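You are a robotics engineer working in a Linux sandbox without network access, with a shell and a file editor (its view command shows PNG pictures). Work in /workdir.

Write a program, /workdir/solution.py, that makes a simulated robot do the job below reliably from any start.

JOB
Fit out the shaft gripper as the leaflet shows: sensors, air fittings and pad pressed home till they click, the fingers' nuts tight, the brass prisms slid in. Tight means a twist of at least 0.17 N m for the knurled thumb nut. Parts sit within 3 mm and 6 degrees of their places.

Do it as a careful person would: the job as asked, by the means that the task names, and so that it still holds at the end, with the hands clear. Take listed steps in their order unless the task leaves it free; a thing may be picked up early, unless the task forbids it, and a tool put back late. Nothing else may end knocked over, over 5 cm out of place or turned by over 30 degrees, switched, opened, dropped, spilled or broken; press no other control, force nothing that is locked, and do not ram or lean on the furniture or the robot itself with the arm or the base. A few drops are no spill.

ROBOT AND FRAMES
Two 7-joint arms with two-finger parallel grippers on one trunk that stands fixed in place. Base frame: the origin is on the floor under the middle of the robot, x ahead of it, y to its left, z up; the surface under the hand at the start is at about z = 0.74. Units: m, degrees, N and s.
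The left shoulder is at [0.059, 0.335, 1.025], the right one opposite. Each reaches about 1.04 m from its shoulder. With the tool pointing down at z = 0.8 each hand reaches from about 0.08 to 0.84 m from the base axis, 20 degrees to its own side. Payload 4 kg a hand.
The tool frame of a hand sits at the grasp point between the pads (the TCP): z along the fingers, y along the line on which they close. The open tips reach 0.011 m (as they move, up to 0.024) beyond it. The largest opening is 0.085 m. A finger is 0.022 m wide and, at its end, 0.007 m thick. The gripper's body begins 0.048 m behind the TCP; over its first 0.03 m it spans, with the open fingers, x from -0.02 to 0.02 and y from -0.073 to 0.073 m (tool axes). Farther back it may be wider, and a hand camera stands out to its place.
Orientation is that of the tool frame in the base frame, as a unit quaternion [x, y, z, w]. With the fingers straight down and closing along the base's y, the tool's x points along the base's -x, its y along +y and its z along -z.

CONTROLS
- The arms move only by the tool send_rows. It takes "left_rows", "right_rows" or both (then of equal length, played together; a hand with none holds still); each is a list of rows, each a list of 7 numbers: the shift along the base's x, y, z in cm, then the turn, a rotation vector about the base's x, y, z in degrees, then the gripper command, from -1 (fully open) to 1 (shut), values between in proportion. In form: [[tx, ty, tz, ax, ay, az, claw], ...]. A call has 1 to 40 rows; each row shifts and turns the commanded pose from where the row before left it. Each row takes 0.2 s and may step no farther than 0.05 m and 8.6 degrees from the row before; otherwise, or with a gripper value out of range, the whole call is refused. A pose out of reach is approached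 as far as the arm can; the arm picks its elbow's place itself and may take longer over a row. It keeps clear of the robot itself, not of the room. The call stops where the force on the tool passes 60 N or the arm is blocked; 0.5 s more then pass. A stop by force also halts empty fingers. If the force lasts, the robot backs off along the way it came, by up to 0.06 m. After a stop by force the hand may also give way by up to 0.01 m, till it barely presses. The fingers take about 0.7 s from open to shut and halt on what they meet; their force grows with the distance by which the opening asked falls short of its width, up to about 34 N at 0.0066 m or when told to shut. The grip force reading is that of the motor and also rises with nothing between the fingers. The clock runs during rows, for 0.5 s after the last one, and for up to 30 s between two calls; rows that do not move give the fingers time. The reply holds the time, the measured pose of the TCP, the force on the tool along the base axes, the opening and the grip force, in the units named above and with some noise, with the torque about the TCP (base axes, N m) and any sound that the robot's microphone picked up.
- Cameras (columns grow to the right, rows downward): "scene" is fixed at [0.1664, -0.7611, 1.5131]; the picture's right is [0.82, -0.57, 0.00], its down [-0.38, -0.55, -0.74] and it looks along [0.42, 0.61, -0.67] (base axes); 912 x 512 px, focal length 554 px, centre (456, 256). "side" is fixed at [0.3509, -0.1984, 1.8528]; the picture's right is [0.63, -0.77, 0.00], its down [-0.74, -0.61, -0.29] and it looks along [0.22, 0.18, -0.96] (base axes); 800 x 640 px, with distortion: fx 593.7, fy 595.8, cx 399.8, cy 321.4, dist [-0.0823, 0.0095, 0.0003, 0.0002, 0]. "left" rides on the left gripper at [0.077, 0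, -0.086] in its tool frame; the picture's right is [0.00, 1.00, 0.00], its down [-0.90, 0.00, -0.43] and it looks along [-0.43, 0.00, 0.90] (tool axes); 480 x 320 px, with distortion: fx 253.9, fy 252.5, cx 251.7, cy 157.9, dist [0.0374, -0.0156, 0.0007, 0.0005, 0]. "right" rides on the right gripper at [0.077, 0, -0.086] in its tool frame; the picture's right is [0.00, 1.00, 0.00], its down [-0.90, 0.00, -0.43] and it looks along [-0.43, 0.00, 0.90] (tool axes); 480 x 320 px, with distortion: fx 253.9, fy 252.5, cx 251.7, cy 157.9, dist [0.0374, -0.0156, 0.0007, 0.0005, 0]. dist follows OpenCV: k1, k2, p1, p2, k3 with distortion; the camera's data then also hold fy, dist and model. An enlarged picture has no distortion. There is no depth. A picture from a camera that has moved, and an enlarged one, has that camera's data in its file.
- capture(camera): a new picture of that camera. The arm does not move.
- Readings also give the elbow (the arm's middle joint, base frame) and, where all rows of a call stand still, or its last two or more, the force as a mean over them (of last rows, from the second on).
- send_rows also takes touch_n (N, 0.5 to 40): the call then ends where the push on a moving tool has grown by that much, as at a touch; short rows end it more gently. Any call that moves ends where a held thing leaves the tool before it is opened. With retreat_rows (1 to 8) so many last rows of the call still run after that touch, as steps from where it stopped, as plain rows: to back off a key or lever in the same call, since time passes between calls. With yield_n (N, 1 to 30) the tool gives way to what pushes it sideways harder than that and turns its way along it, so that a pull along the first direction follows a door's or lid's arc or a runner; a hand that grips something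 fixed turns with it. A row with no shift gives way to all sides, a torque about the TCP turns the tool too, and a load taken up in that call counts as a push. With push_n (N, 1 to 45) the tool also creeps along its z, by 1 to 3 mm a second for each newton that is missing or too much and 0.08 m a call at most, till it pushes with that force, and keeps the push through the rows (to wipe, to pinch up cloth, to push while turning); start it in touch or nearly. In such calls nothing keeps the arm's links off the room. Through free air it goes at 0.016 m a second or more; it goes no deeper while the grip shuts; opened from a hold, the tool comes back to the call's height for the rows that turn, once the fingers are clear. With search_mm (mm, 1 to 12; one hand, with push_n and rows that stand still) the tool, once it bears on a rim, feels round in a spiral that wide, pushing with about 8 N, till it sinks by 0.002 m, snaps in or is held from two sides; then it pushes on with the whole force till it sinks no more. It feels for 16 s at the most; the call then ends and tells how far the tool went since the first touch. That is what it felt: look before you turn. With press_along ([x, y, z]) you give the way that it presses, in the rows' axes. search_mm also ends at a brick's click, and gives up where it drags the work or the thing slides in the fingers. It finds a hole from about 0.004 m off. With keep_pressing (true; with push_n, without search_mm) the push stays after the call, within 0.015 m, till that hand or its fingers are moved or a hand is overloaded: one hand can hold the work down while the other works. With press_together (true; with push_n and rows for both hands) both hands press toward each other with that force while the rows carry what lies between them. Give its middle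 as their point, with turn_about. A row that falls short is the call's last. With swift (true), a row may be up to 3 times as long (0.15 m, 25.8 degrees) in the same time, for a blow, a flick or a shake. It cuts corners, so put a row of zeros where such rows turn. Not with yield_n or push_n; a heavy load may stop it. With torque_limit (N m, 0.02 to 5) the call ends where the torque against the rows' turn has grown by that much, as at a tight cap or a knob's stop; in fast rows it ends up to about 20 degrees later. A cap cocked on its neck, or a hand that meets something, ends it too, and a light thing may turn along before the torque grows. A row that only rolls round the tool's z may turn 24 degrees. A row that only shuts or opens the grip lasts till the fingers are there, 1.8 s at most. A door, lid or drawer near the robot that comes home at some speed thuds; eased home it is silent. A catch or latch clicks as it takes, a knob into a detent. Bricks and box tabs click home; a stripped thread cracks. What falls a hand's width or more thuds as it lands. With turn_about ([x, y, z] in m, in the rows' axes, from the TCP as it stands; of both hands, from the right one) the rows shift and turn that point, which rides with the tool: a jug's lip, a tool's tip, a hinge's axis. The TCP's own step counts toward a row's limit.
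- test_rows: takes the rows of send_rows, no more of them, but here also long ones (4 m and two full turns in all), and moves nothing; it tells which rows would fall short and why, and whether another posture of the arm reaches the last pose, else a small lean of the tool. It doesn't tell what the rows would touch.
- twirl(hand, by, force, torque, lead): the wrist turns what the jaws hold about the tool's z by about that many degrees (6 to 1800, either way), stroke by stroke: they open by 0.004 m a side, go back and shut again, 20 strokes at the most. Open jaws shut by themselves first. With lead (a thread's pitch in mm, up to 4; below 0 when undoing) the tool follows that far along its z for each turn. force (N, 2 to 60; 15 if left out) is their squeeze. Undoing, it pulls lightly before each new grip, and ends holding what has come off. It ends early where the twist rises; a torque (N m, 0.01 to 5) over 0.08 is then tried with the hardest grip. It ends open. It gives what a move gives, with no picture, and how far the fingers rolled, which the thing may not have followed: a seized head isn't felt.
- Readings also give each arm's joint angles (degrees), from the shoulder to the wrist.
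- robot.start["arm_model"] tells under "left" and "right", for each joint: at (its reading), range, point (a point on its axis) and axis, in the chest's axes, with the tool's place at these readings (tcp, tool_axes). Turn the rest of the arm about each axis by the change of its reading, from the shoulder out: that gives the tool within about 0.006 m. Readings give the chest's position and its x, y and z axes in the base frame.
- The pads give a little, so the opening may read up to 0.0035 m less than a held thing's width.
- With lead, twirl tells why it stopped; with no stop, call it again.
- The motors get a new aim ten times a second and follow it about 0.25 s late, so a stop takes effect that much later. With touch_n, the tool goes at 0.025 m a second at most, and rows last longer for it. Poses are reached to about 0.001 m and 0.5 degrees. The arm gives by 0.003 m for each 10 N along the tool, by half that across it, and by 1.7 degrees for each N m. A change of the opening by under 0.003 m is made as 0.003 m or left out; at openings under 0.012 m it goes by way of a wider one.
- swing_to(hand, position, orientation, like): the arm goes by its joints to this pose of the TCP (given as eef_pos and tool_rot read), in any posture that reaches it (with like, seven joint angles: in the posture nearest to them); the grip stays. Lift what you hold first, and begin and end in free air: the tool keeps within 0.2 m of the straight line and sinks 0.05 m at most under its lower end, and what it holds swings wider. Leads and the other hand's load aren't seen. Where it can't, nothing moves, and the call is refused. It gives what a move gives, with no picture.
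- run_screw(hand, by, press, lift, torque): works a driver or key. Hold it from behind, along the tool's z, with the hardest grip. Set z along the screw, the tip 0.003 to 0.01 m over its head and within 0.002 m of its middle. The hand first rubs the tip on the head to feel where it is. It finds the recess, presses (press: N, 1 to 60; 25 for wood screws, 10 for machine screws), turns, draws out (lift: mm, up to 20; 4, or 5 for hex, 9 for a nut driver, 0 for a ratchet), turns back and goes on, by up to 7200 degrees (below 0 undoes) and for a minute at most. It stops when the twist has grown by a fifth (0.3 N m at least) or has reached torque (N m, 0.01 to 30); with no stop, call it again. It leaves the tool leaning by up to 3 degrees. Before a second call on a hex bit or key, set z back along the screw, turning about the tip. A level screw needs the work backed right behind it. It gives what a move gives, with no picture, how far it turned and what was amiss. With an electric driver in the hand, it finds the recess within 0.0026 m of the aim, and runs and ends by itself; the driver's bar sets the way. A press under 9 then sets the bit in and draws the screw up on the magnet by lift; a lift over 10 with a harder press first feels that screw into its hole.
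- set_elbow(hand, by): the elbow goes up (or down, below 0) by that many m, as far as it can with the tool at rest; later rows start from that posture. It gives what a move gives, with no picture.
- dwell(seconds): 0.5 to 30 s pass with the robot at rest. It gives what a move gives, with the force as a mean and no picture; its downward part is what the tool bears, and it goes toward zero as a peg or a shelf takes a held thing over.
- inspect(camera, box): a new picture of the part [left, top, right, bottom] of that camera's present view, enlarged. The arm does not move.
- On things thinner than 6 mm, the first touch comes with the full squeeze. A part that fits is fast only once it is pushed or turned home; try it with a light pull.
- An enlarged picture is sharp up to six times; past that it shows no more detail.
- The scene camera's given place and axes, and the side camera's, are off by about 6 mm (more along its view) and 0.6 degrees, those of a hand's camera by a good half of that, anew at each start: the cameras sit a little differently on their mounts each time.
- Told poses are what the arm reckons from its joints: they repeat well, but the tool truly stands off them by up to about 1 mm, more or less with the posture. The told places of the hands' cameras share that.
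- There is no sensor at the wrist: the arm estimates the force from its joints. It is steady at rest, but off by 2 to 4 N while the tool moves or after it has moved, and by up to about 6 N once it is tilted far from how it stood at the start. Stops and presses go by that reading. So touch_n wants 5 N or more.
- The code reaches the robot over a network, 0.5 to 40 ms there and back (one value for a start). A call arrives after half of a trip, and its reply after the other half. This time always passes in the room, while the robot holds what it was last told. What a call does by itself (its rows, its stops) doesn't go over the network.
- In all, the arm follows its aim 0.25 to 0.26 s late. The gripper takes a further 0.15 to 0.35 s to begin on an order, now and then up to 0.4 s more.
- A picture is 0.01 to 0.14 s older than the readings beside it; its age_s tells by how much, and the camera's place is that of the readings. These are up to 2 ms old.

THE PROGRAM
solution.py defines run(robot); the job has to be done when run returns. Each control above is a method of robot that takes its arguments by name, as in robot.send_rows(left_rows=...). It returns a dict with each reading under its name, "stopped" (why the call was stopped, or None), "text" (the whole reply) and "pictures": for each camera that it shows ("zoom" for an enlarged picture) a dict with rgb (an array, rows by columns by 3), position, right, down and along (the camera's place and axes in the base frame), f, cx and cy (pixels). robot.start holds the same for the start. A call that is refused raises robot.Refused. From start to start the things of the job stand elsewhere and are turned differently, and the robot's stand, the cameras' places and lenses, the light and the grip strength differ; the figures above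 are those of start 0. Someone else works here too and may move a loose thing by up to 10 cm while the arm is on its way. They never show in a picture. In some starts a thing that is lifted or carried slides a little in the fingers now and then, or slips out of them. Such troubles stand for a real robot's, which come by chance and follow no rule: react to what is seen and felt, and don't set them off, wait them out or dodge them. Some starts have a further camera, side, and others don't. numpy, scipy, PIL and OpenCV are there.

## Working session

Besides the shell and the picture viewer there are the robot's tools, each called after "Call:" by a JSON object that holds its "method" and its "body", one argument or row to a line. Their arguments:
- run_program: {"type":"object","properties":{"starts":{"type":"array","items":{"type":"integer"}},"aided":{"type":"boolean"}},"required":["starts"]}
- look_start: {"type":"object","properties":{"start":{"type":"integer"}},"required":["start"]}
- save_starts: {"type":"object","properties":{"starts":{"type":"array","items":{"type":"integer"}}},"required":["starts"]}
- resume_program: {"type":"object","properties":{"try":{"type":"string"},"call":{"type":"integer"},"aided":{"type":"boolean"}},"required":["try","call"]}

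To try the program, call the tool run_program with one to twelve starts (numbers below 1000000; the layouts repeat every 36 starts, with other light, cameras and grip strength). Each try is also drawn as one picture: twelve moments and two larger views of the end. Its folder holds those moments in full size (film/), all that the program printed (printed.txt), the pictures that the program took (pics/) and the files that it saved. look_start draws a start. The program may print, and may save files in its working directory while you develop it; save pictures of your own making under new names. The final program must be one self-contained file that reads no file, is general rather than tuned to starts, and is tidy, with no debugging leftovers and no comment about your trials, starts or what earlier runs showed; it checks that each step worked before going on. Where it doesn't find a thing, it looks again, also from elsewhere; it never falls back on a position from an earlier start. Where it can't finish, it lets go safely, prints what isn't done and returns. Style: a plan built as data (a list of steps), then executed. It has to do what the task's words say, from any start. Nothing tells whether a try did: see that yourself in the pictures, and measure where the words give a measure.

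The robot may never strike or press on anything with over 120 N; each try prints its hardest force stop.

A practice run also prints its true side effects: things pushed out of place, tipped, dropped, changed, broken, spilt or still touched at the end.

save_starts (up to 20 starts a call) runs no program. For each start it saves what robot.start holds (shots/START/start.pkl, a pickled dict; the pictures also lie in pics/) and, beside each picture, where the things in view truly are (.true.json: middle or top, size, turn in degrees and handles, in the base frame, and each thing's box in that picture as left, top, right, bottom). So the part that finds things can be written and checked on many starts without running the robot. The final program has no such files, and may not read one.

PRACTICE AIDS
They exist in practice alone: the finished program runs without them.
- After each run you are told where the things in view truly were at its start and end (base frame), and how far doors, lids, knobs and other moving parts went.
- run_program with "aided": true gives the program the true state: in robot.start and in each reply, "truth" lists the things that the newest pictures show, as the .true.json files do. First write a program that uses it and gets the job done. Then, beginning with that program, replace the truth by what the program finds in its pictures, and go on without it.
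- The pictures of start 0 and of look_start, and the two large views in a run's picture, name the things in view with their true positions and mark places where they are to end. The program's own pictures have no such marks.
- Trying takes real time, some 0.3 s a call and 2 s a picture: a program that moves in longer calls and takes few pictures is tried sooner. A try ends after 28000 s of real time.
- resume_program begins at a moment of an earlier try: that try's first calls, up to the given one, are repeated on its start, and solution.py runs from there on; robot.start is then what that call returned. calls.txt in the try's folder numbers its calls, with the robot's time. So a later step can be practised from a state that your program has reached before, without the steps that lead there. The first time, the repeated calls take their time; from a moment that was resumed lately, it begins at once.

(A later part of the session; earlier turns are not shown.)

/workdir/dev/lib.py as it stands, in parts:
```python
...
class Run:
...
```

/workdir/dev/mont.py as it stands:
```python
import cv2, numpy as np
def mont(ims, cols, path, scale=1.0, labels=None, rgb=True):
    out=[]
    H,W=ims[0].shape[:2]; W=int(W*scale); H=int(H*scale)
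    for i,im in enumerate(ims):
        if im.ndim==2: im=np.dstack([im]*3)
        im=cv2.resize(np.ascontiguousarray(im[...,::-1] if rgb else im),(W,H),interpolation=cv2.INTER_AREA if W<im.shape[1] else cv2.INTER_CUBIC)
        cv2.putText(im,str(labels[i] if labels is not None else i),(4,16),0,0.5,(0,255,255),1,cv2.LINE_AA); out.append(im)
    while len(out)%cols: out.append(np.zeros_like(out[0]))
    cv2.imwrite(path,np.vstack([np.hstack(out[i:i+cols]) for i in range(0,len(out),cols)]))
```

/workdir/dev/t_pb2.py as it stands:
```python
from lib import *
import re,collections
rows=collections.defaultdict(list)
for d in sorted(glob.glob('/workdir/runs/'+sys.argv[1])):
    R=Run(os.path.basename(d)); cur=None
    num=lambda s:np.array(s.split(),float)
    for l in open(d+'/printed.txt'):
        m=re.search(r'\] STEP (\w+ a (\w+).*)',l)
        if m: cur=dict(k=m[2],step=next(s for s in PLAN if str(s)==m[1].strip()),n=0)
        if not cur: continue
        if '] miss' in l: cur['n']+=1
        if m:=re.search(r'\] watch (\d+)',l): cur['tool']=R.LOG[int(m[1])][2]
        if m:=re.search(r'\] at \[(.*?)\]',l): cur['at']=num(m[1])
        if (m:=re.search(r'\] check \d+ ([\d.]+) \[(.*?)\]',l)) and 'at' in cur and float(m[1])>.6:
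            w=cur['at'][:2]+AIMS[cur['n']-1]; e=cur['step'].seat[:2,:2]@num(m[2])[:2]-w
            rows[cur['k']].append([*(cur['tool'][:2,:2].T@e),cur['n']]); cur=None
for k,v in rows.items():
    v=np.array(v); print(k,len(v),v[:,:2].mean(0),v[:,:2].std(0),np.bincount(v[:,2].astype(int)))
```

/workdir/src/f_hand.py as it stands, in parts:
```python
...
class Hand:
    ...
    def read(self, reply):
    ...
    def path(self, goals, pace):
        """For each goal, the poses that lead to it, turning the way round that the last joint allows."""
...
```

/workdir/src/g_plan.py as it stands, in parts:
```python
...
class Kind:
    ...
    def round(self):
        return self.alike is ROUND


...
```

Call:
{"method": "run_program", "body": {
  "starts": [76,77,78,79,80,81,82,83]
}}

```text
start 76: the program ran to its end; ended at 2152 s after 1185 calls; force stops 0; side effects: none; picture: runs/031_start76/film.png
truly, at the start (base frame, m): gripper finger middle [0.565, 0.303, 0.776], turned 44.0 degrees; prism insert middle [0.499, -0.055, 0.758], turned 95.0 degrees; gripper finger middle [0.602, 0.568, 0.776], turned -14.0 degrees; prism insert middle [0.357, -0.031, 0.758], turned 84.0 degrees; gripper finger middle [0.715, 0.419, 0.776], turned -68.0 degrees; prism insert middle [0.475, -0.267, 0.758], turned -168.0 degrees; gripper finger middle [0.735, 0.252, 0.776], turned -87.0 degrees; prism insert middle [0.636, -0.223, 0.758], turned -59.0 degrees; knurled thumb nut middle [0.465, 0.234, 0.752], turned 78.0 degrees; knurled thumb nut middle [0.831, 0.36, 0.752], turned 5.0 degrees; knurled thumb nut middle [0.617, 0.511, 0.752], turned -13.0 degrees; knurled thumb nut middle [0.484, 0.502, 0.752], turned 39.0 degrees; proximity sensor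 middle [0.648, -0.101, 0.775], turned -117.0 degrees; throttle valve middle [0.419, 0.1, 0.758], turned 47.0 degrees; air silencer middle [0.474, -0.207, 0.76], turned -67.0 degrees; proximity sensor middle [0.622, -0.15, 0.775], turned -117.0 degrees
truly, at the end (base frame, m): gripper finger middle [0.667, 0.049, 0.836], turned 90.0 degrees; prism insert middle [0.667, 0.149, 0.854], turned -90.0 degrees; gripper finger middle [0.595, 0.049, 0.836], turned 90.0 degrees; prism insert middle [0.667, 0.091, 0.854], turned 90.0 degrees; gripper finger middle [0.595, 0.191, 0.836], turned -90.0 degrees; prism insert middle [0.595, 0.149, 0.854], turned -90.0 degrees; gripper finger middle [0.667, 0.191, 0.836], turned -90.0 degrees; prism insert middle [0.595, 0.091, 0.854], turned 90.0 degrees; knurled thumb nut middle [0.668, 0.213, 0.824], turned 1.0 degrees; knurled thumb nut middle [0.595, 0.027, 0.824], turned -119.0 degrees; knurled thumb nut middle [0.667, 0.027, 0.824], turned -122.0 degrees; knurled thumb nut middle [0.596, 0.213, 0.824], turned -61.0 degrees; proximity sensor middle [0.632, 0.182, 0.823], turned -91.0 degrees; throttle valve middle [0.549, 0.145, 0.788], turned 63.0 degrees; air silencer middle [0.55, 0.195, 0.791], turned -22.0 degrees; proximity sensor middle [0.631, 0.058, 0.823], turned -104.0 degrees

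start 77: the program ran to its end; ended at 2114 s after 1168 calls; force stops 0; side effects: none; picture: runs/031_start77/film.png
truly, at the start (base frame, m): gripper finger middle [0.388, 0.338, 0.776], turned -104.0 degrees; prism insert middle [0.626, -0.161, 0.758], turned 172.0 degrees; gripper finger middle [0.675, 0.53, 0.776], turned 113.0 degrees; prism insert middle [0.424, 0.146, 0.758], turned 151.0 degrees; gripper finger middle [0.484, 0.237, 0.776], turned -96.0 degrees; prism insert middle [0.616, -0.22, 0.758], turned -105.0 degrees; gripper finger middle [0.492, 0.338, 0.776], turned 21.0 degrees; prism insert middle [0.602, -0.339, 0.758], turned -102.0 degrees; knurled thumb nut middle [0.58, 0.359, 0.752], turned -65.0 degrees; knurled thumb nut middle [0.327, 0.131, 0.752], turned 100.0 degrees; knurled thumb nut middle [0.638, 0.402, 0.752], turned -25.0 degrees; knurled thumb nut middle [0.653, 0.25, 0.752], turned 68.0 degrees; proximity sensor middle [0.741, -0.169, 0.775], turned -86.0 degrees; throttle valve middle [0.565, -0.164, 0.758], turned 35.0 degrees; air silencer middle [0.5, -0.13, 0.76], turned -95.0 degrees; proximity sensor middle [0.744, -0.225, 0.775], turned -86.0 degrees
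truly, at the end (base frame, m): gripper finger middle [0.595, -0.001, 0.836], turned 90.0 degrees; prism insert middle [0.667, 0.041, 0.854], turned 90.0 degrees; gripper finger middle [0.667, -0.001, 0.836], turned 90.0 degrees; prism insert middle [0.667, 0.1, 0.854], turned -90.0 degrees; gripper finger middle [0.667, 0.141, 0.836], turned -90.0 degrees; prism insert middle [0.596, 0.1, 0.854], turned -89.0 degrees; gripper finger middle [0.595, 0.141, 0.836], turned -90.0 degrees; prism insert middle [0.595, 0.041, 0.854], turned 90.0 degrees; knurled thumb nut middle [0.667, 0.163, 0.824], turned 165.0 degrees; knurled thumb nut middle [0.667, -0.023, 0.824], turned 89.0 degrees; knurled thumb nut middle [0.595, 0.163, 0.824], turned -156.0 degrees; knurled thumb nut middle [0.595, -0.023, 0.824], turned -2.0 degrees; proximity sensor middle [0.631, 0.132, 0.823], turned -60.0 degrees; throttle valve middle [0.549, 0.095, 0.788], turned 65.0 degrees; air silencer middle [0.549, 0.145, 0.791], turned -50.0 degrees; proximity sensor middle [0.631, 0.008, 0.823], turned -61.0 degrees

start 78: the program ran to its end; ended at 2196 s after 1205 calls; force stops 0; side effects: none; picture: runs/031_start78/film.png
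truly, at the start (base frame, m): gripper finger middle [0.359, -0.01, 0.776], turned 39.0 degrees; prism insert middle [0.468, -0.208, 0.758], turned 176.0 degrees; gripper finger middle [0.776, 0.269, 0.776], turned 137.0 degrees; prism insert middle [0.535, -0.333, 0.758], turned 38.0 degrees; gripper finger middle [0.517, 0.29, 0.776], turned -5.0 degrees; prism insert middle [0.462, -0.025, 0.758], turned 26.0 degrees; gripper finger middle [0.672, 0.062, 0.776], turned -6.0 degrees; prism insert middle [0.683, -0.462, 0.758], turned -54.0 degrees; knurled thumb nut middle [0.761, -0.028, 0.752], turned 154.0 degrees; knurled thumb nut middle [0.506, 0.21, 0.752], turned 1.0 degrees; knurled thumb nut middle [0.616, 0.13, 0.752], turned -146.0 degrees; knurled thumb nut middle [0.46, 0.186, 0.752], turned 130.0 degrees; proximity sensor middle [0.696, -0.342, 0.775], turned -90.0 degrees; throttle valve middle [0.586, -0.369, 0.758], turned -108.0 degrees; air silencer middle [0.447, -0.455, 0.76], turned 169.0 degrees; proximity sensor middle [0.696, -0.398, 0.775], turned -90.0 degrees
truly, at the end (base frame, m): gripper finger middle [0.667, -0.058, 0.836], turned -90.0 degrees; prism insert middle [0.668, -0.1, 0.854], turned -90.0 degrees; gripper finger middle [0.595, -0.201, 0.836], turned 90.0 degrees; prism insert middle [0.595, -0.1, 0.854], turned -90.0 degrees; gripper finger middle [0.595, -0.058, 0.836], turned -90.0 degrees; prism insert middle [0.668, -0.159, 0.854], turned 90.0 degrees; gripper finger middle [0.667, -0.201, 0.836], turned 89.0 degrees; prism insert middle [0.595, -0.159, 0.854], turned 90.0 degrees; knurled thumb nut middle [0.595, -0.223, 0.824], turned 175.0 degrees; knurled thumb nut middle [0.667, -0.037, 0.824], turned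 13.0 degrees; knurled thumb nut middle [0.595, -0.037, 0.824], turned 135.0 degrees; knurled thumb nut middle [0.667, -0.223, 0.824], turned 127.0 degrees; proximity sensor middle [0.631, -0.068, 0.823], turned -60.0 degrees; throttle valve middle [0.549, -0.105, 0.788], turned -43.0 degrees; air silencer middle [0.549, -0.205, 0.791], turned -173.0 degrees; proximity sensor middle [0.631, -0.192, 0.823], turned -75.0 degrees

start 79: the program ran to its end; ended at 2242 s after 1267 calls; force stops 0; side effects: none; picture: runs/031_start79/film.png
truly, at the start (base frame, m): gripper finger middle [0.522, 0.031, 0.776], turned 85.0 degrees; prism insert middle [0.779, -0.104, 0.758], turned 78.0 degrees; gripper finger middle [0.673, 0.369, 0.776], turned 6.0 degrees; prism insert middle [0.67, -0.183, 0.758], turned 148.0 degrees; gripper finger middle [0.859, 0.327, 0.776], turned 14.0 degrees; prism insert middle [0.527, -0.394, 0.758], turned -145.0 degrees; gripper finger middle [0.537, 0.201, 0.776], turned 34.0 degrees; prism insert middle [0.887, -0.295, 0.758], turned -167.0 degrees; knurled thumb nut middle [0.575, 0.387, 0.752], turned 22.0 degrees; knurled thumb nut middle [0.609, 0.227, 0.752], turned -104.0 degrees; knurled thumb nut middle [0.601, 0.472, 0.752], turned -98.0 degrees; knurled thumb nut middle [0.436, 0.412, 0.752], turned -168.0 degrees; proximity sensor middle [0.747, -0.226, 0.775], turned -59.0 degrees; throttle valve middle [0.514, -0.329, 0.758], turned -34.0 degrees; air silencer middle [0.665, -0.396, 0.76], turned -3.0 degrees; proximity sensor middle [0.776, -0.274, 0.775], turned -59.0 degrees
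truly, at the end (base frame, m): gripper finger middle [0.717, -0.051, 0.836], turned 90.0 degrees; prism insert middle [0.645, -0.009, 0.854], turned 90.0 degrees; gripper finger middle [0.717, 0.091, 0.836], turned -90.0 degrees; prism insert middle [0.717, -0.009, 0.854], turned 90.0 degrees; gripper finger middle [0.645, -0.051, 0.836], turned 90.0 degrees; prism insert middle [0.645, 0.05, 0.854], turned -90.0 degrees; gripper finger middle [0.645, 0.092, 0.836], turned -90.0 degrees; prism insert middle [0.717, 0.05, 0.854], turned -90.0 degrees; knurled thumb nut middle [0.645, 0.113, 0.824], turned -71.0 degrees; knurled thumb nut middle [0.717, -0.073, 0.824], turned -97.0 degrees; knurled thumb nut middle [0.717, 0.113, 0.824], turned 153.0 degrees; knurled thumb nut middle [0.645, -0.073, 0.824], turned -157.0 degrees; proximity sensor middle [0.681, -0.042, 0.823], turned -46.0 degrees; throttle valve middle [0.599, -0.005, 0.788], turned -20.0 degrees; air silencer middle [0.599, -0.055, 0.791], turned -3.0 degrees; proximity sensor middle [0.681, 0.082, 0.823], turned -30.0 degrees

start 80: the program ran to its end; ended at 2087 s after 1170 calls; force stops 0; side effects: none; picture: runs/031_start80/film.png
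truly, at the start (base frame, m): gripper finger middle [0.91, 0.379, 0.776], turned -178.0 degrees; prism insert middle [0.478, -0.063, 0.758], turned 101.0 degrees; gripper finger middle [0.782, 0.378, 0.776], turned -27.0 degrees; prism insert middle [0.727, -0.136, 0.758], turned -165.0 degrees; gripper finger middle [0.521, 0.387, 0.776], turned -104.0 degrees; prism insert middle [0.518, -0.311, 0.758], turned 118.0 degrees; gripper finger middle [0.688, 0.218, 0.776], turned -113.0 degrees; prism insert middle [0.581, -0.391, 0.758], turned 128.0 degrees; knurled thumb nut middle [0.417, 0.191, 0.752], turned -62.0 degrees; knurled thumb nut middle [0.472, 0.072, 0.752], turned 12.0 degrees; knurled thumb nut middle [0.734, 0.038, 0.752], turned 153.0 degrees; knurled thumb nut middle [0.589, 0.346, 0.752], turned 93.0 degrees; proximity sensor middle [0.725, -0.221, 0.775], turned -89.0 degrees; throttle valve middle [0.637, -0.412, 0.758], turned -153.0 degrees; air silencer middle [0.682, -0.421, 0.76], turned -11.0 degrees; proximity sensor middle [0.726, -0.277, 0.775], turned -89.0 degrees
truly, at the end (base frame, m): gripper finger middle [0.595, -0.101, 0.836], turned 90.0 degrees; prism insert middle [0.668, -0.059, 0.854], turned 90.0 degrees; gripper finger middle [0.595, 0.041, 0.836], turned -90.0 degrees; prism insert middle [0.596, -0.059, 0.854], turned 90.0 degrees; gripper finger middle [0.667, -0.101, 0.836], turned 90.0 degrees; prism insert middle [0.595, -0.001, 0.854], turned -90.0 degrees; gripper finger middle [0.667, 0.041, 0.836], turned -90.0 degrees; prism insert middle [0.667, -0.001, 0.854], turned -90.0 degrees; knurled thumb nut middle [0.595, -0.123, 0.824], turned -69.0 degrees; knurled thumb nut middle [0.667, -0.123, 0.824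], turned -7.0 degrees; knurled thumb nut middle [0.595, 0.063, 0.824], turned -165.0 degrees; knurled thumb nut middle [0.667, 0.063, 0.824], turned -29.0 degrees; proximity sensor middle [0.631, -0.092, 0.823], turned -74.0 degrees; throttle valve middle [0.549, -0.055, 0.788], turned -124.0 degrees; air silencer middle [0.549, -0.105, 0.791], turned 4.0 degrees; proximity sensor middle [0.631, 0.032, 0.823], turned -60.0 degrees

start 81: the program ran to its end; ended at 2094 s after 1158 calls; force stops 0; side effects: none; picture: runs/031_start81/film.png
truly, at the start (base frame, m): gripper finger middle [0.707, 0.363, 0.776], turned -147.0 degrees; prism insert middle [0.725, -0.039, 0.758], turned 11.0 degrees; gripper finger middle [0.453, 0.34, 0.776], turned -133.0 degrees; prism insert middle [0.589, -0.305, 0.758], turned 146.0 degrees; gripper finger middle [0.428, 0.034, 0.776], turned 48.0 degrees; prism insert middle [0.563, -0.208, 0.758], turned -5.0 degrees; gripper finger middle [0.529, 0.233, 0.776], turned -77.0 degrees; prism insert middle [0.755, -0.345, 0.758], turned 76.0 degrees; knurled thumb nut middle [0.63, -0.194, 0.752], turned 143.0 degrees; knurled thumb nut middle [0.761, 0.191, 0.752], turned 157.0 degrees; knurled thumb nut middle [0.727, 0.112, 0.752], turned -123.0 degrees; knurled thumb nut middle [0.685, 0.172, 0.752], turned -66.0 degrees; proximity sensor middle [0.688, -0.283, 0.775], turned -89.0 degrees; throttle valve middle [0.407, -0.099, 0.758], turned -119.0 degrees; air silencer middle [0.755, -0.128, 0.76], turned -136.0 degrees; proximity sensor middle [0.688, -0.339, 0.775], turned -89.0 degrees
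truly, at the end (base frame, m): gripper finger middle [0.595, -0.101, 0.836], turned 90.0 degrees; prism insert middle [0.667, -0.059, 0.854], turned 90.0 degrees; gripper finger middle [0.596, 0.041, 0.836], turned -90.0 degrees; prism insert middle [0.668, 0.0, 0.854], turned -90.0 degrees; gripper finger middle [0.667, -0.101, 0.836], turned 90.0 degrees; prism insert middle [0.596, -0.059, 0.854], turned 90.0 degrees; gripper finger middle [0.667, 0.041, 0.836], turned -90.0 degrees; prism insert middle [0.596, 0.0, 0.854], turned -90.0 degrees; knurled thumb nut middle [0.667, -0.123, 0.824], turned 90.0 degrees; knurled thumb nut middle [0.595, -0.122, 0.824], turned 43.0 degrees; knurled thumb nut middle [0.596, 0.064, 0.824], turned 138.0 degrees; knurled thumb nut middle [0.668, 0.063, 0.824], turned -150.0 degrees; proximity sensor middle [0.631, -0.092, 0.823], turned -61.0 degrees; throttle valve middle [0.549, -0.054, 0.788], turned -90.0 degrees; air silencer middle [0.549, -0.104, 0.791], turned -150.0 degrees; proximity sensor middle [0.632, 0.032, 0.823], turned -60.0 degrees

start 82: the program ran to its end; ended at 2131 s after 1171 calls; force stops 0; side effects: none; picture: runs/031_start82/film.png
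truly, at the start (base frame, m): gripper finger middle [0.725, 0.149, 0.776], turned -9.0 degrees; prism insert middle [0.483, -0.176, 0.758], turned 46.0 degrees; gripper finger middle [0.524, 0.17, 0.776], turned -151.0 degrees; prism insert middle [0.726, -0.374, 0.758], turned -88.0 degrees; gripper finger middle [0.631, 0.232, 0.776], turned -149.0 degrees; prism insert middle [0.559, -0.328, 0.758], turned -98.0 degrees; gripper finger middle [0.433, 0.051, 0.776], turned 39.0 degrees; prism insert middle [0.381, -0.258, 0.758], turned -142.0 degrees; knurled thumb nut middle [0.566, 0.324, 0.752], turned -15.0 degrees; knurled thumb nut middle [0.651, -0.191, 0.752], turned -102.0 degrees; knurled thumb nut middle [0.717, 0.242, 0.752], turned -27.0 degrees; knurled thumb nut middle [0.499, 0.25, 0.752], turned -101.0 degrees; proximity sensor middle [0.757, -0.225, 0.775], turned -93.0 degrees; throttle valve middle [0.491, -0.097, 0.758], turned 116.0 degrees; air silencer middle [0.542, -0.21, 0.76], turned 65.0 degrees; proximity sensor middle [0.754, -0.281, 0.775], turned -93.0 degrees
truly, at the end (base frame, m): gripper finger middle [0.595, -0.1, 0.836], turned 90.0 degrees; prism insert middle [0.667, -0.059, 0.854], turned 90.0 degrees; gripper finger middle [0.667, 0.041, 0.836], turned -90.0 degrees; prism insert middle [0.595, -0.059, 0.854], turned 90.0 degrees; gripper finger middle [0.595, 0.041, 0.836], turned -90.0 degrees; prism insert middle [0.667, 0.0, 0.854], turned -90.0 degrees; gripper finger middle [0.667, -0.101, 0.836], turned 90.0 degrees; prism insert middle [0.596, -0.001, 0.854], turned -90.0 degrees; knurled thumb nut middle [0.668, 0.063, 0.824], turned -140.0 degrees; knurled thumb nut middle [0.667, -0.123, 0.824], turned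 0.0 degrees; knurled thumb nut middle [0.595, -0.123, 0.824], turned -135.0 degrees; knurled thumb nut middle [0.596, 0.063, 0.824], turned 150.0 degrees; proximity sensor middle [0.631, 0.032, 0.823], turned -74.0 degrees; throttle valve middle [0.549, -0.004, 0.788], turned 100.0 degrees; air silencer middle [0.549, 0.046, 0.791], turned 51.0 degrees; proximity sensor middle [0.631, -0.092, 0.823], turned -60.0 degrees

start 83: the program ran to its end; ended at 2138 s after 1199 calls; force stops 0; side effects: none; picture: runs/031_start83/film.png
truly, at the start (base frame, m): gripper finger middle [0.671, 0.305, 0.776], turned 14.0 degrees; prism insert middle [0.855, -0.152, 0.758], turned 169.0 degrees; gripper finger middle [0.765, 0.477, 0.776], turned -164.0 degrees; prism insert middle [0.474, -0.024, 0.758], turned -81.0 degrees; gripper finger middle [0.566, 0.281, 0.776], turned -121.0 degrees; prism insert middle [0.733, 0.044, 0.758], turned -9.0 degrees; gripper finger middle [0.393, 0.283, 0.776], turned -22.0 degrees; prism insert middle [0.833, -0.285, 0.758], turned -138.0 degrees; knurled thumb nut middle [0.397, 0.198, 0.752], turned -67.0 degrees; knurled thumb nut middle [0.564, 0.37, 0.752], turned 136.0 degrees; knurled thumb nut middle [0.768, 0.259, 0.752], turned 50.0 degrees; knurled thumb nut middle [0.508, 0.397, 0.752], turned 9.0 degrees; proximity sensor middle [0.703, -0.129, 0.775], turned -92.0 degrees; throttle valve middle [0.458, -0.244, 0.758], turned 112.0 degrees; air silencer middle [0.452, -0.376, 0.76], turned 139.0 degrees; proximity sensor middle [0.701, -0.185, 0.775], turned -92.0 degrees
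truly, at the end (base frame, m): gripper finger middle [0.667, -0.001, 0.836], turned 90.0 degrees; prism insert middle [0.595, 0.041, 0.854], turned 90.0 degrees; gripper finger middle [0.595, -0.001, 0.836], turned 90.0 degrees; prism insert middle [0.667, 0.099, 0.854], turned -90.0 degrees; gripper finger middle [0.668, 0.141, 0.836], turned -90.0 degrees; prism insert middle [0.667, 0.041, 0.854], turned 90.0 degrees; gripper finger middle [0.596, 0.141, 0.836], turned -90.0 degrees; prism insert middle [0.596, 0.099, 0.854], turned -90.0 degrees; knurled thumb nut middle [0.667, -0.023, 0.824], turned -111.0 degrees; knurled thumb nut middle [0.668, 0.163, 0.824], turned 1.0 degrees; knurled thumb nut middle [0.595, -0.023, 0.824], turned -40.0 degrees; knurled thumb nut middle [0.596, 0.163, 0.824], turned -110.0 degrees; proximity sensor middle [0.631, 0.008, 0.823], turned -75.0 degrees; throttle valve middle [0.549, 0.095, 0.788], turned 157.0 degrees; air silencer middle [0.549, -0.005, 0.791], turned 139.0 degrees; proximity sensor middle [0.631, 0.132, 0.823], turned -60.0 degrees
```

```bash
cd /workdir; dev/L 031 '|TROUBLE|DRAG' | cut -c1-140; for d in runs/031*; do echo $d snaps $(grep -c "HEARD.*snap" $d/printed.txt) $(grep -o "twist of [0-9.]*" $d/printed.txt | cut -c10-); done; cd dev; python t_pb.py '031*'; python t_pb2.py '031*' | cut -c1-80
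```

```text
== 031_start76
319 STOPPED  8 (left hand): the held thing left the tool
319 TROUBLE the finger slipped out of the jaws
368 STOPPED  5 (left hand): the held thing left the tool
368 TROUBLE the thumb nut slipped out of the jaws
Screwed a nut onto the back left stud with a twist of .20 N m.
Screwed a nut onto the back right stud with a twist of .20 N m.
Screwed a nut onto the front left stud with a twist of .19 N m.
Screwed a nut onto the front right stud with a twist of .19 N m.
1185 ALLDONE 0
== 031_start77
Screwed a nut onto the back left stud with a twist of .26 N m.
Screwed a nut onto the back right stud with a twist of .25 N m.
Screwed a nut onto the front left stud with a twist of .29 N m.
Screwed a nut onto the front right stud with a twist of .25 N m.
1168 ALLDONE 0
== 031_start78
167 TROUBLE the throttle valve is no longer where it was
Screwed a nut onto the back left stud with a twist of .20 N m.
Screwed a nut onto the back right stud with a twist of .20 N m.
Screwed a nut onto the front left stud with a twist of .20 N m.
Screwed a nut onto the front right stud with a twist of .20 N m.
1205 ALLDONE 0
== 031_start79
316 STOPPED  6 (left hand): the held thing left the tool
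316 TROUBLE the finger slipped out of the jaws
Screwed a nut onto the back left stud with a twist of .21 N m.
557 TROUBLE the thumb nut is no longer where it was
Screwed a nut onto the back right stud with a twist of .19 N m.
Screwed a nut onto the front left stud with a twist of .23 N m.
Screwed a nut onto the front right stud with a twist of .19 N m.
1267 ALLDONE 0
== 031_start80
271 MAKE WAY thumb nut
Screwed a nut onto the back left stud with a twist of .19 N m.
Screwed a nut onto the back right stud with a twist of .21 N m.
Screwed a nut onto the front left stud with a twist of .21 N m.
Screwed a nut onto the front right stud with a twist of .21 N m.
1170 ALLDONE 0
== 031_start81
289 MAKE WAY prism
Screwed a nut onto the back left stud with a twist of .24 N m.
Screwed a nut onto the back right stud with a twist of .25 N m.
Screwed a nut onto the front left stud with a twist of .25 N m.
Screwed a nut onto the front right stud with a twist of .26 N m.
1158 ALLDONE 0
== 031_start82
Screwed a nut onto the back left stud with a twist of .17 N m.
Screwed a nut onto the back right stud with a twist of .18 N m.
Screwed a nut onto the front left stud with a twist of .18 N m.
Screwed a nut onto the front right stud with a twist of .19 N m.
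1171 ALLDONE 0
== 031_start83
205 TROUBLE the throttle valve is no longer where it was
312 MAKE WAY prism
Screwed a nut onto the back left stud with a twist of .31 N m.
Screwed a nut onto the back right stud with a twist of .31 N m.
Screwed a nut onto the front left stud with a twist of .30 N m.
Screwed a nut onto the front right stud with a twist of .29 N m.
1199 ALLDONE 0
runs/031_start76 snaps 7 0.20 0.20 0.19 0.19
runs/031_start77 snaps 7 0.26 0.25 0.29 0.25
runs/031_start78 snaps 7 0.20 0.20 0.20 0.20
runs/031_start79 snaps 7 0.21 0.19 0.23 0.19
runs/031_start80 snaps 7 0.19 0.21 0.21 0.21
runs/031_start81 snaps 7 0.24 0.25 0.25 0.26
runs/031_start82 snaps 7 0.17 0.18 0.18 0.19
runs/031_start83 snaps 7 0.31 0.31 0.30 0.29
V side 13 err [0.346 0.   ] [0.221 0.211] n [ 0 13] watch [0.759 0.761]
   []
T side 18 err [ 0.728 -0.044] [0.343 0.243] n [ 0 15  3] watch [0.854 0.855]
   [('182', 168, 1, 1.2, 0.0), ('183', 197, 2, 1.2, 0.0)]
across 1 err [ 0.5 -0.3] [0. 0.] n [0 1] watch [0.91 0.91]
   []
pad 8 [ 0.1   -0.042] [0.337 0.277] [0 8]
sensor 16 [-0.502 -0.033] [0.314 0.207] [ 0 16]
throttle 14 [ 0.107 -0.009] [0.269 0.126] [ 0 14]
silencer 16 [-0.006  0.019] [0.207 0.159] [ 0 16]
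finger 32 [-0.08  -0.119] [0.182 0.266] [ 0 31  1]
thumb 32 [ 0.309 -0.077] [0.313 0.255] [ 0 32]
prism 32 [-0.258 -0.04 ] [0.606 0.241] [ 0 29  3]
```

```bash
cd /workdir/dev; cat > t_gs.py <<'E'
from lib import *
import re
o=[]
for d in sorted(sum((glob.glob('/workdir/runs/'+a) for a in sys.argv[1:]),[])):
    try: R=Run(os.path.basename(d))
    except Exception: continue
    g={h:[r[h+'_gripper_force'] for n,k,r in R.CALLS if n=='send_rows' and h+'_rows' in k and k[h+'_rows'][-1][6]==1 and abs(r[h+'_opening']-.0243)<.001] for h in('left','right')}
    tw=[round(np.mean([float(x) for x in m.split()][-3:]),3) for m in re.findall(r'twists \[(.*?)\]',open(d+'/printed.txt').read())]
    if g['left']+g['right']: o.append((round(float(np.median(g['left']+g['right'])),1),os.path.basename(d)[9:],round(float(np.mean(tw)),3) if tw else None))
print(sorted(o,key=lambda x:x[0]))
E
python t_gs.py '026*' '031*'; python t_gs.py '01[5-9]*' '02[0-2]*' | sed 's/, None//g' | cut -c1-1200; grep twists ../runs/031_start82/printed.txt; head -c 1500 t10.py
```

```text
[(28.8, '80', 0.203), (31.8, '64', 0.205), (32.8, '78', 0.199), (33.8, '63', 0.233), (33.8, '69', 0.194), (35.8, '76', 0.196), (35.8, '82', 0.182), (36.8, '81', 0.249), (37.8, '65', 0.244), (38.8, '71', 0.263), (38.8, '79', 0.208), (39.8, '68', 0.238), (39.8, '70', 0.219), (40.8, '62', 0.292), (41.8, '67', 0.238), (42.8, '66', 0.239), (43.8, '77', 0.261), (43.8, '83', 0.304)]
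[(27.5, '18'), (27.8, '53', 0.173), (28.8, '14'), (28.8, '14', 0.286), (29.8, '61', 0.215), (30.7, '21'), (30.8, '58', 0.218), (33.7, '19'), (33.8, '28'), (34.7, '57', 0.224), (34.9, '34'), (35.7, '30'), (35.8, '20'), (35.8, '23'), (35.8, '39'), (35.9, '32'), (36.7, '22'), (36.7, '27'), (36.8, '31'), (36.8, '33'), (36.8, '59', 0.168), (36.9, '16'), (37.7, '3', 0.199), (37.8, '7', 0.251), (37.8, '54', 0.19), (38.8, '25'), (38.8, '26'), (38.8, '29'), (38.8, '35'), (39.8, '17'), (39.8, '52', 0.199), (39.8, '60', 0.195), (40.8, '24'), (40.8, '55', 0.314), (40.8, '56', 0.234), (41.8, '15'), (43.8, '9')]
[555 833s p140] twists [0.144 0.142 0.168 0.212]
[730 1213s p149] twists [0.171 0.207 0.159]
[906 1605s p158] twists [0.172 0.179 0.194]
[1084 1994s p167] twists [0.18  0.209 0.19 ]
DATA=[]
def turn_nut(self,hand,stroke,height):
    c=np.mean([T[:3,3] for T in stroke],axis=0)
    def nut():
        hand.look(c,.05); x=min([x for x in CALLS[-1][2]['truth'] if 'nut' in x['name']],key=lambda x:norm(x['centre']-c)); return x['yaw'],x['centre'][2]
    def fine(name,shut,pace=1.3,n=24,watch=False):
        if shut: hand.set_opening(0)
        g=CALLS[-1][2].get(hand.name+'_gripper_force')
        R=stroke[0].copy(); out=[]
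        for leg in np.array_split(steps_along(stroke,pace),n):
            hand.play(leg)
            for s in leg: R=pose(rotvec=s[3:])@R
            out.append((hand.torque[2],turn_between(R,hand.pose)[2]/GIVE,nut()[0] if watch else 0))
        hand.set_opening(NUT_WIDTH+RELEASE_GAP); hand.play(steps_along(stroke[::-1])); out=np.array(out)
        note('EXP',name,g,out[1:,:2].mean(0),out[1:,:2].std(0),nut(),*([out[:,2]] if watch else [])); keep('fine',name,out)
    lead=PITCH*norm(turn_between(stroke[0],stroke[-1]))/360
    log=[nut()]
    while height>2.4*MM:
        hand.set_opening(0); self.brisk_stroke(hand,stroke,lead); height-=lead; log.append(nut())
    note('EXP',*[f'{a:.0f}/{(b-.824)*1000:.0f}' for a,b in log])
    for _ in range(2): fine('open',0); fine('free',1); hand.play([np.r_[0,0,-lead,0,0,0]]); height-=lead
    fine('open fast',0,8.5,6); fine('open fast',0,8.5,6)
    while height>.8*MM:
        hand.set_opening(0); self.brisk_stroke(hand,stroke,lead); height-=lead
    for _ in range(8):
        y=nut()[0]; fine('seat',1,wat
```

```bash
cd /workdir; tail -c +1500 dev/t10.py | head -c 1200; echo; for d in runs/02[345]_*; do echo == $d; grep "EXP" $d/printed.txt | sed 's/^\[[^]]*\] EXP//' | cut -c1-110 | tail -14; done | head -90
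```

```text
tch=True,n=12)
        if abs(wrap(y-nut()[0]))<60: break
        hand.play([np.r_[0,0,-lead,0,0,0]])
    for _ in range(3): fine('tight',1); fine('open',0)
    fine('tight fast',1,8.5,6); fine('tight fast',1,8.5,6)
    fine('tight crawl',1,.4); fine('open crawl',0,.4)
    hand.move(*stroke[:4])
    for tq in (.2,.25,.3,.35,.4):
        r=hand.read(hand.robot.twirl(hand=hand.name,by=60,force=40,torque=tq,lead=1)); note('EXP twirl',tq,r['stopped'],r['fingers rolled'],r['strokes'],nut()); hand.set_opening(.031); hand.move(stroke[3])
    hand.move(*stroke[3::-1])
    return 1
Fitter.turn_nut=turn_nut
def run(robot):
    W=Fitter(Spy(robot))
    try:
        W.survey(); dump(W)
        for i in (9,13):
            ok=W.persist(W.advance,PLAN[i]); dump(W)
    except Exception: traceback.print_exc(file=sys.stdout)
    dump(W); print(' '*3000)
ATTEMPTS=3

== runs/023_start53
 slow 27.9 0.17 adv 4.0
 fast 28.0 0.16 adv 5.0
 time_s: 574.2 | left_eef_pos: [0.4395, 0.5195, 1.0701] | left_tool_rot: [0.866, -0.5, -0.001, -0.003] | left_
 twirl 0.25 adv 5.0
 time_s: 589.1 | left_eef_pos: [0.4395, 0.5195, 1.0701] | left_tool_rot: [0.866, -0.5, -0.001, -0.003] | left_
 twirl 0.6 adv 5.0
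 dz0.004 27.9 0.11 adv 7.0
 dz-0.004 27.5 0.18 adv 8.0
 dz-0.008 27.7 0.12 adv 10.0
 side (0, 0.0015, 0) 0.16 adv 11.0
 side (0, -0.0015, 0) 0.14 adv 12.0
 back adv 11.0
 11:0.10 11:0.13 11:0.27 11:0.13 11:0.10 12:0.12 12:0.11 12:0.04 12:0.15 12:0.20 12:0.10 12:0.07 12:0.02 13:0.
 13:0.16 13:0.17 13:0.24 13:0.14 13:0.12 13:0.23 13:0.22 13:0.04 14:0.16 14:0.17 14:0.10 14:0.01 14:0.07 14:0.
== runs/023_start55
 slow 40.6 0.3 adv 6.0
 fast 40.7 0.26 adv 6.0
 time_s: 555.2 | left_eef_pos: [0.4395, 0.5196, 1.0698] | left_tool_rot: [0.867, -0.498, -0.001, -0.003] | lef
 twirl 0.25 adv 6.0
 time_s: 570.7 | left_eef_pos: [0.4395, 0.5197, 1.0698] | left_tool_rot: [0.867, -0.498, -0.001, -0.003] | lef
 twirl 0.6 adv 7.0
 dz0.004 40.9 0.31 adv 9.0
 dz-0.004 40.9 0.37 adv 11.0
 dz-0.008 41.0 0.29 adv 12.0
 side (0, 0.0015, 0) 0.34 adv 14.0
 side (0, -0.0015, 0) 0.34 adv 15.0
 back adv 15.0
 15:0.36 15:0.28 15:0.08 15:0.22 16:0.34 16:0.22 16:0.29 16:0.45 16:0.25 16:0.12 16:0.14 17:0.09 17:0.13 17:0.
 17:0.43 17:0.26 17:0.19 18:0.39 18:0.25 18:0.24 18:0.26 18:0.53 19:0.47 19:0.35 19:0.37 19:0.28 19:0.29 19:0.
== runs/023_start59
 slow 37.1 0.18 adv 4.0
 fast 36.8 0.17 adv 5.0
 time_s: 551.9 | left_eef_pos: [0.5944, 0.1624, 0.8465] | left_tool_rot: [-0.663, 0.749, 0.001, 0.0] | left_wr
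 twirl 0.25 adv 5.0
 time_s: 566.6 | left_eef_pos: [0.5947, 0.1634, 0.8482] | left_tool_rot: [0.257, 0.966, -0.002, 0.001] | left_
 twirl 0.6 adv 5.0
 dz0.004 37.1 0.15 adv 7.0
 dz-0.004 36.4 0.15 adv 8.0
 dz-0.008 36.5 0.27 adv 9.0
 side (0, 0.0015, 0) 0.2 adv 11.0
 side (0, -0.0015, 0) 0.14 adv 12.0
 back adv 11.0
 11:0.18 11:0.28 12:0.34 12:0.30 12:0.23 12:0.29 12:0.32 12:0.22 12:0.20 12:0.25 13:0.25 13:0.16 13:0.19 13:0.
 13:0.19 13:0.21 13:0.29 13:0.30 13:0.14 13:0.16 14:0.30 14:0.23 14:0.24 14:0.39 14:0.22 14:0.23 14:0.15 14:0.
== runs/024_start53
 178/6 87/6 -3/5 -93/5 176/5 86/5 -4/4 -95/4 175/4 85/4 -5/3 -96/3 174/3 84/3 -6/2 -96/2
== runs/024_start61
 116/6 27/6 -63/5 -153/5 117/5 27/5 -64/4 -153/4 117/4 27/4 -63/3 -153/3 117/3 27/3 -63/2 -153/2
== runs/025_start53
 open None [-0.07   0.036] [0.065 0.058] (118.0, 0.824)
 tight 27.3 [0.105 0.22 ] [0.055 0.081] (114.0, 0.824)
 open None [-0.097  0.037] [0.066 0.077] (114.0, 0.824)
 tight 27.6 [0.095 0.255] [0.075 0.093] (112.0, 0.824)
 open None [-0.131  0.031] [0.061 0.064] (112.0, 0.824)
 tight fast 28.0 [0.07  0.175] [0.055 0.048] (111.0, 0.824)
 tight fast 27.7 [0.058 0.124] [0.052 0.067] (111.0, 0.824)
 tight crawl 27.5 [0.11  0.614] [0.075 0.209] (107.0, 0.824)
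 open crawl None [-0.117  1.052] [0.05 0.19] (107.0, 0.824)
 twirl 0.2 the twist at the wrist rose to the torque asked for 35.0 2 (107.0, 0.824)
 twirl 0.25 the twist at the wrist rose to the torque asked for 35.0 2 (107.0, 0.824)
 twirl 0.3 None 60.0 1 (107.0, 0.824)
 twirl 0.35 None 60.0 1 (106.0, 0.824)
 twirl 0.4 None 60.0 1 (106.0, 0.824)
== runs/025_start61
 open None [-0.051 -0.086] [0.044 0.075] (86.0, 0.824)
 tight 29.6 [0.112 0.099] [0.065 0.078] (83.0, 0.824)
 open None [-0.054 -0.107] [0.038 0.064] (83.0, 0.824)
 tight 29.9 [0.185 0.116] [0.063 0.077] (80.0, 0.824)
 open None [-0.027 -0.087] [0.043 0.08 ] (80.0, 0.824)
 tight fast 28.9 [0.136 0.064] [0.068 0.104] (80.0, 0.824)
 tight fast 29.6 [0.08  0.056] [0.077 0.098] (79.0, 0.824)
 tight crawl 29.7 [0.175 0.464] [0.077 0.186] (75.0, 0.824)
 open crawl None [-0.067  0.921] [0.053 0.218] (75.0, 0.824)
 twirl 0.2 the twist at the wrist rose to the torque asked for 2.0 2 (75.0, 0.824)
 twirl 0.25 the twist at the wrist rose to the torque asked for 1.0 2 (75.0, 0.824)
 twirl 0.3 the twist at the wrist rose to the torque asked for 23.0 2 (75.0, 0.824)
 twirl 0.35 None 60.0 2 (75.0, 0.824)
 twirl 0.4 None 60.0 2 (74.0, 0.824)
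```

```bash
cd /workdir; cat src/a_geom.py | head -40; grep -nE '^.{121,}$' src/*.py | grep -vE ':\s*(note|keep)\(' 
```

```text
import itertools
from contextlib import suppress
from dataclasses import dataclass
from functools import cache, cached_property

import cv2
import numpy as np
from scipy.spatial import ConvexHull
from scipy.spatial.transform import Rotation

MM = 0.001
TABLE_Z = 0.74
UP = np.array([0.0, 0.0, 1.0])


# ---------------------------------------------------------------- poses (4 x 4 matrices)

def pose(xyz=(0, 0, 0), rotvec=(0, 0, 0)):
    """A pose from a position in m and a rotation vector in degrees."""
    T = np.eye(4)
    T[:3, :3] = cv2.Rodrigues(np.radians(np.asarray(rotvec, float)))[0]
    T[:3, 3] = xyz
    return T


def flat(x, y, z, yaw=0.0):
    return pose((x, y, z), (0, 0, yaw))


def inverse(T):
    out = np.eye(4)
    out[:3, :3] = T[:3, :3].T
    out[:3, 3] = -T[:3, :3].T @ T[:3, 3]
    return out


def apply(T, points):
    return np.asarray(points, float) @ T[:3, :3].T + T[:3, 3]


src/c_kit.py:101:    jaw = np.vstack([outside(JAW)[::2], outside(JAW_WITH_LINKS)] + [s.skin(0.005)[:, :3] for s in JAW_WITH_LINKS.solids])
src/e_find.py:64:    return cv2.morphologyEx(np.uint8(new & earlier.inside(then) & ~view.covered(known)), cv2.MORPH_OPEN, np.ones((3, 3))) > 0
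src/e_find.py:258:            there = [pose(place, least_turn(UP, view.eye - place)) @ T @ pose(-shape.middle) for T in any_way_up(kind.round)]
src/e_find.py:262:            starts += [shifted(T, depth * MM * ray) for T in (fit.pose, levelled(kind, fit.pose)) for depth in range(-40, 41, 4)]
src/g_plan.py:60:            pinches("y", 24, (0, 0, 14), (0, 0, 22), (0, 0, 6)) + pinches("y", 18, (0, 0, 36)) + pinches("z", 44, (0, 0, 22)))
src/g_plan.py:70:                 pinches("y", 17, (0, 0, 26), (0, 0, 33)) + pinches("y", 19, (0, 0, 7)) + pinches("z", 41, (0, 0, 20.5)))
src/g_plan.py:74:               pinches("y", 29.6, *((x, 0, z) for x, z in ((29, 30), (29, 46), (27, 10), (8, 6), (30, 62), (-12, 6), (-30, 6))))
src/g_plan.py:82:              pinches("y", 29.6, (1, 0, 18), (4, 0, 26), (8, 0, 31)) + pinches("x", 24.5, (0, 0, 32), (0, -4, 32), (0, 4, 32))
src/h_bench.py:68:        self.heights = grown = cv2.resize(np.float32(foreign), None, fx=COARSE, fy=COARSE, interpolation=cv2.INTER_NEAREST)
src/h_bench.py:74:            grown = cv2.dilate(grown, cv2.getStructuringElement(cv2.MORPH_CROSS if margin % 2 else cv2.MORPH_RECT, (3, 3)))
src/h_bench.py:81:        floor = np.dstack([MAP_FROM + np.mgrid[i0:i1, j0:j1].transpose(1, 2, 0) * MM, np.full((i1 - i0, j1 - j0), TABLE_Z)])
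src/i_look.py:88:        found = recognise(view, BODY, turns, apply(T, BODY.middle), 0.09, sigma=(0.01, 0.01, 0.004, 0.3, 0.3, 4), pixel=2 * MM)
src/i_look.py:130:        x, _ = max((fit_edges(sightings, jaws_in_camera, sigma, (5, 3, 2, 1), np.pad(guess, (0, 9)) * MM) for guess in guesses),
src/i_look.py:194:                if found.score > sure and found.in_sight > 0.6 and (shape is HOLDER or sunk(shape, found.pose, covers) < 0.002):
src/i_look.py:201:        attitudes = [T for rest in rests for T in all_round(rest, 360 if kind.round and abs(rest[2, 2]) > 0.99 else 7.5)]
src/j_job.py:139:                ahead = [plan_transfer(self.hands, Thing(kind, T), seats, room).cost for T in goals[:1 if kind.round else None]]
src/j_job.py:231:        tries = [(refine([view], shape, raised(load.pose, -slide * MM), (3e-4, 2e-4, 1e-3 if slide else 2e-4, 0.1, 0.2, 0.1),
src/j_job.py:317:        return next((s for s in self.fitted if step.kind is PRISMS and np.allclose(s.seat @ PRISM_IN_FINGER, step.seat)), None)
src/j_job.py:342:            found = best_of(refine([view], shape, raised(seat, height * MM), ON_SEAT, CLOSING_IN, self.standing(but=step))
```

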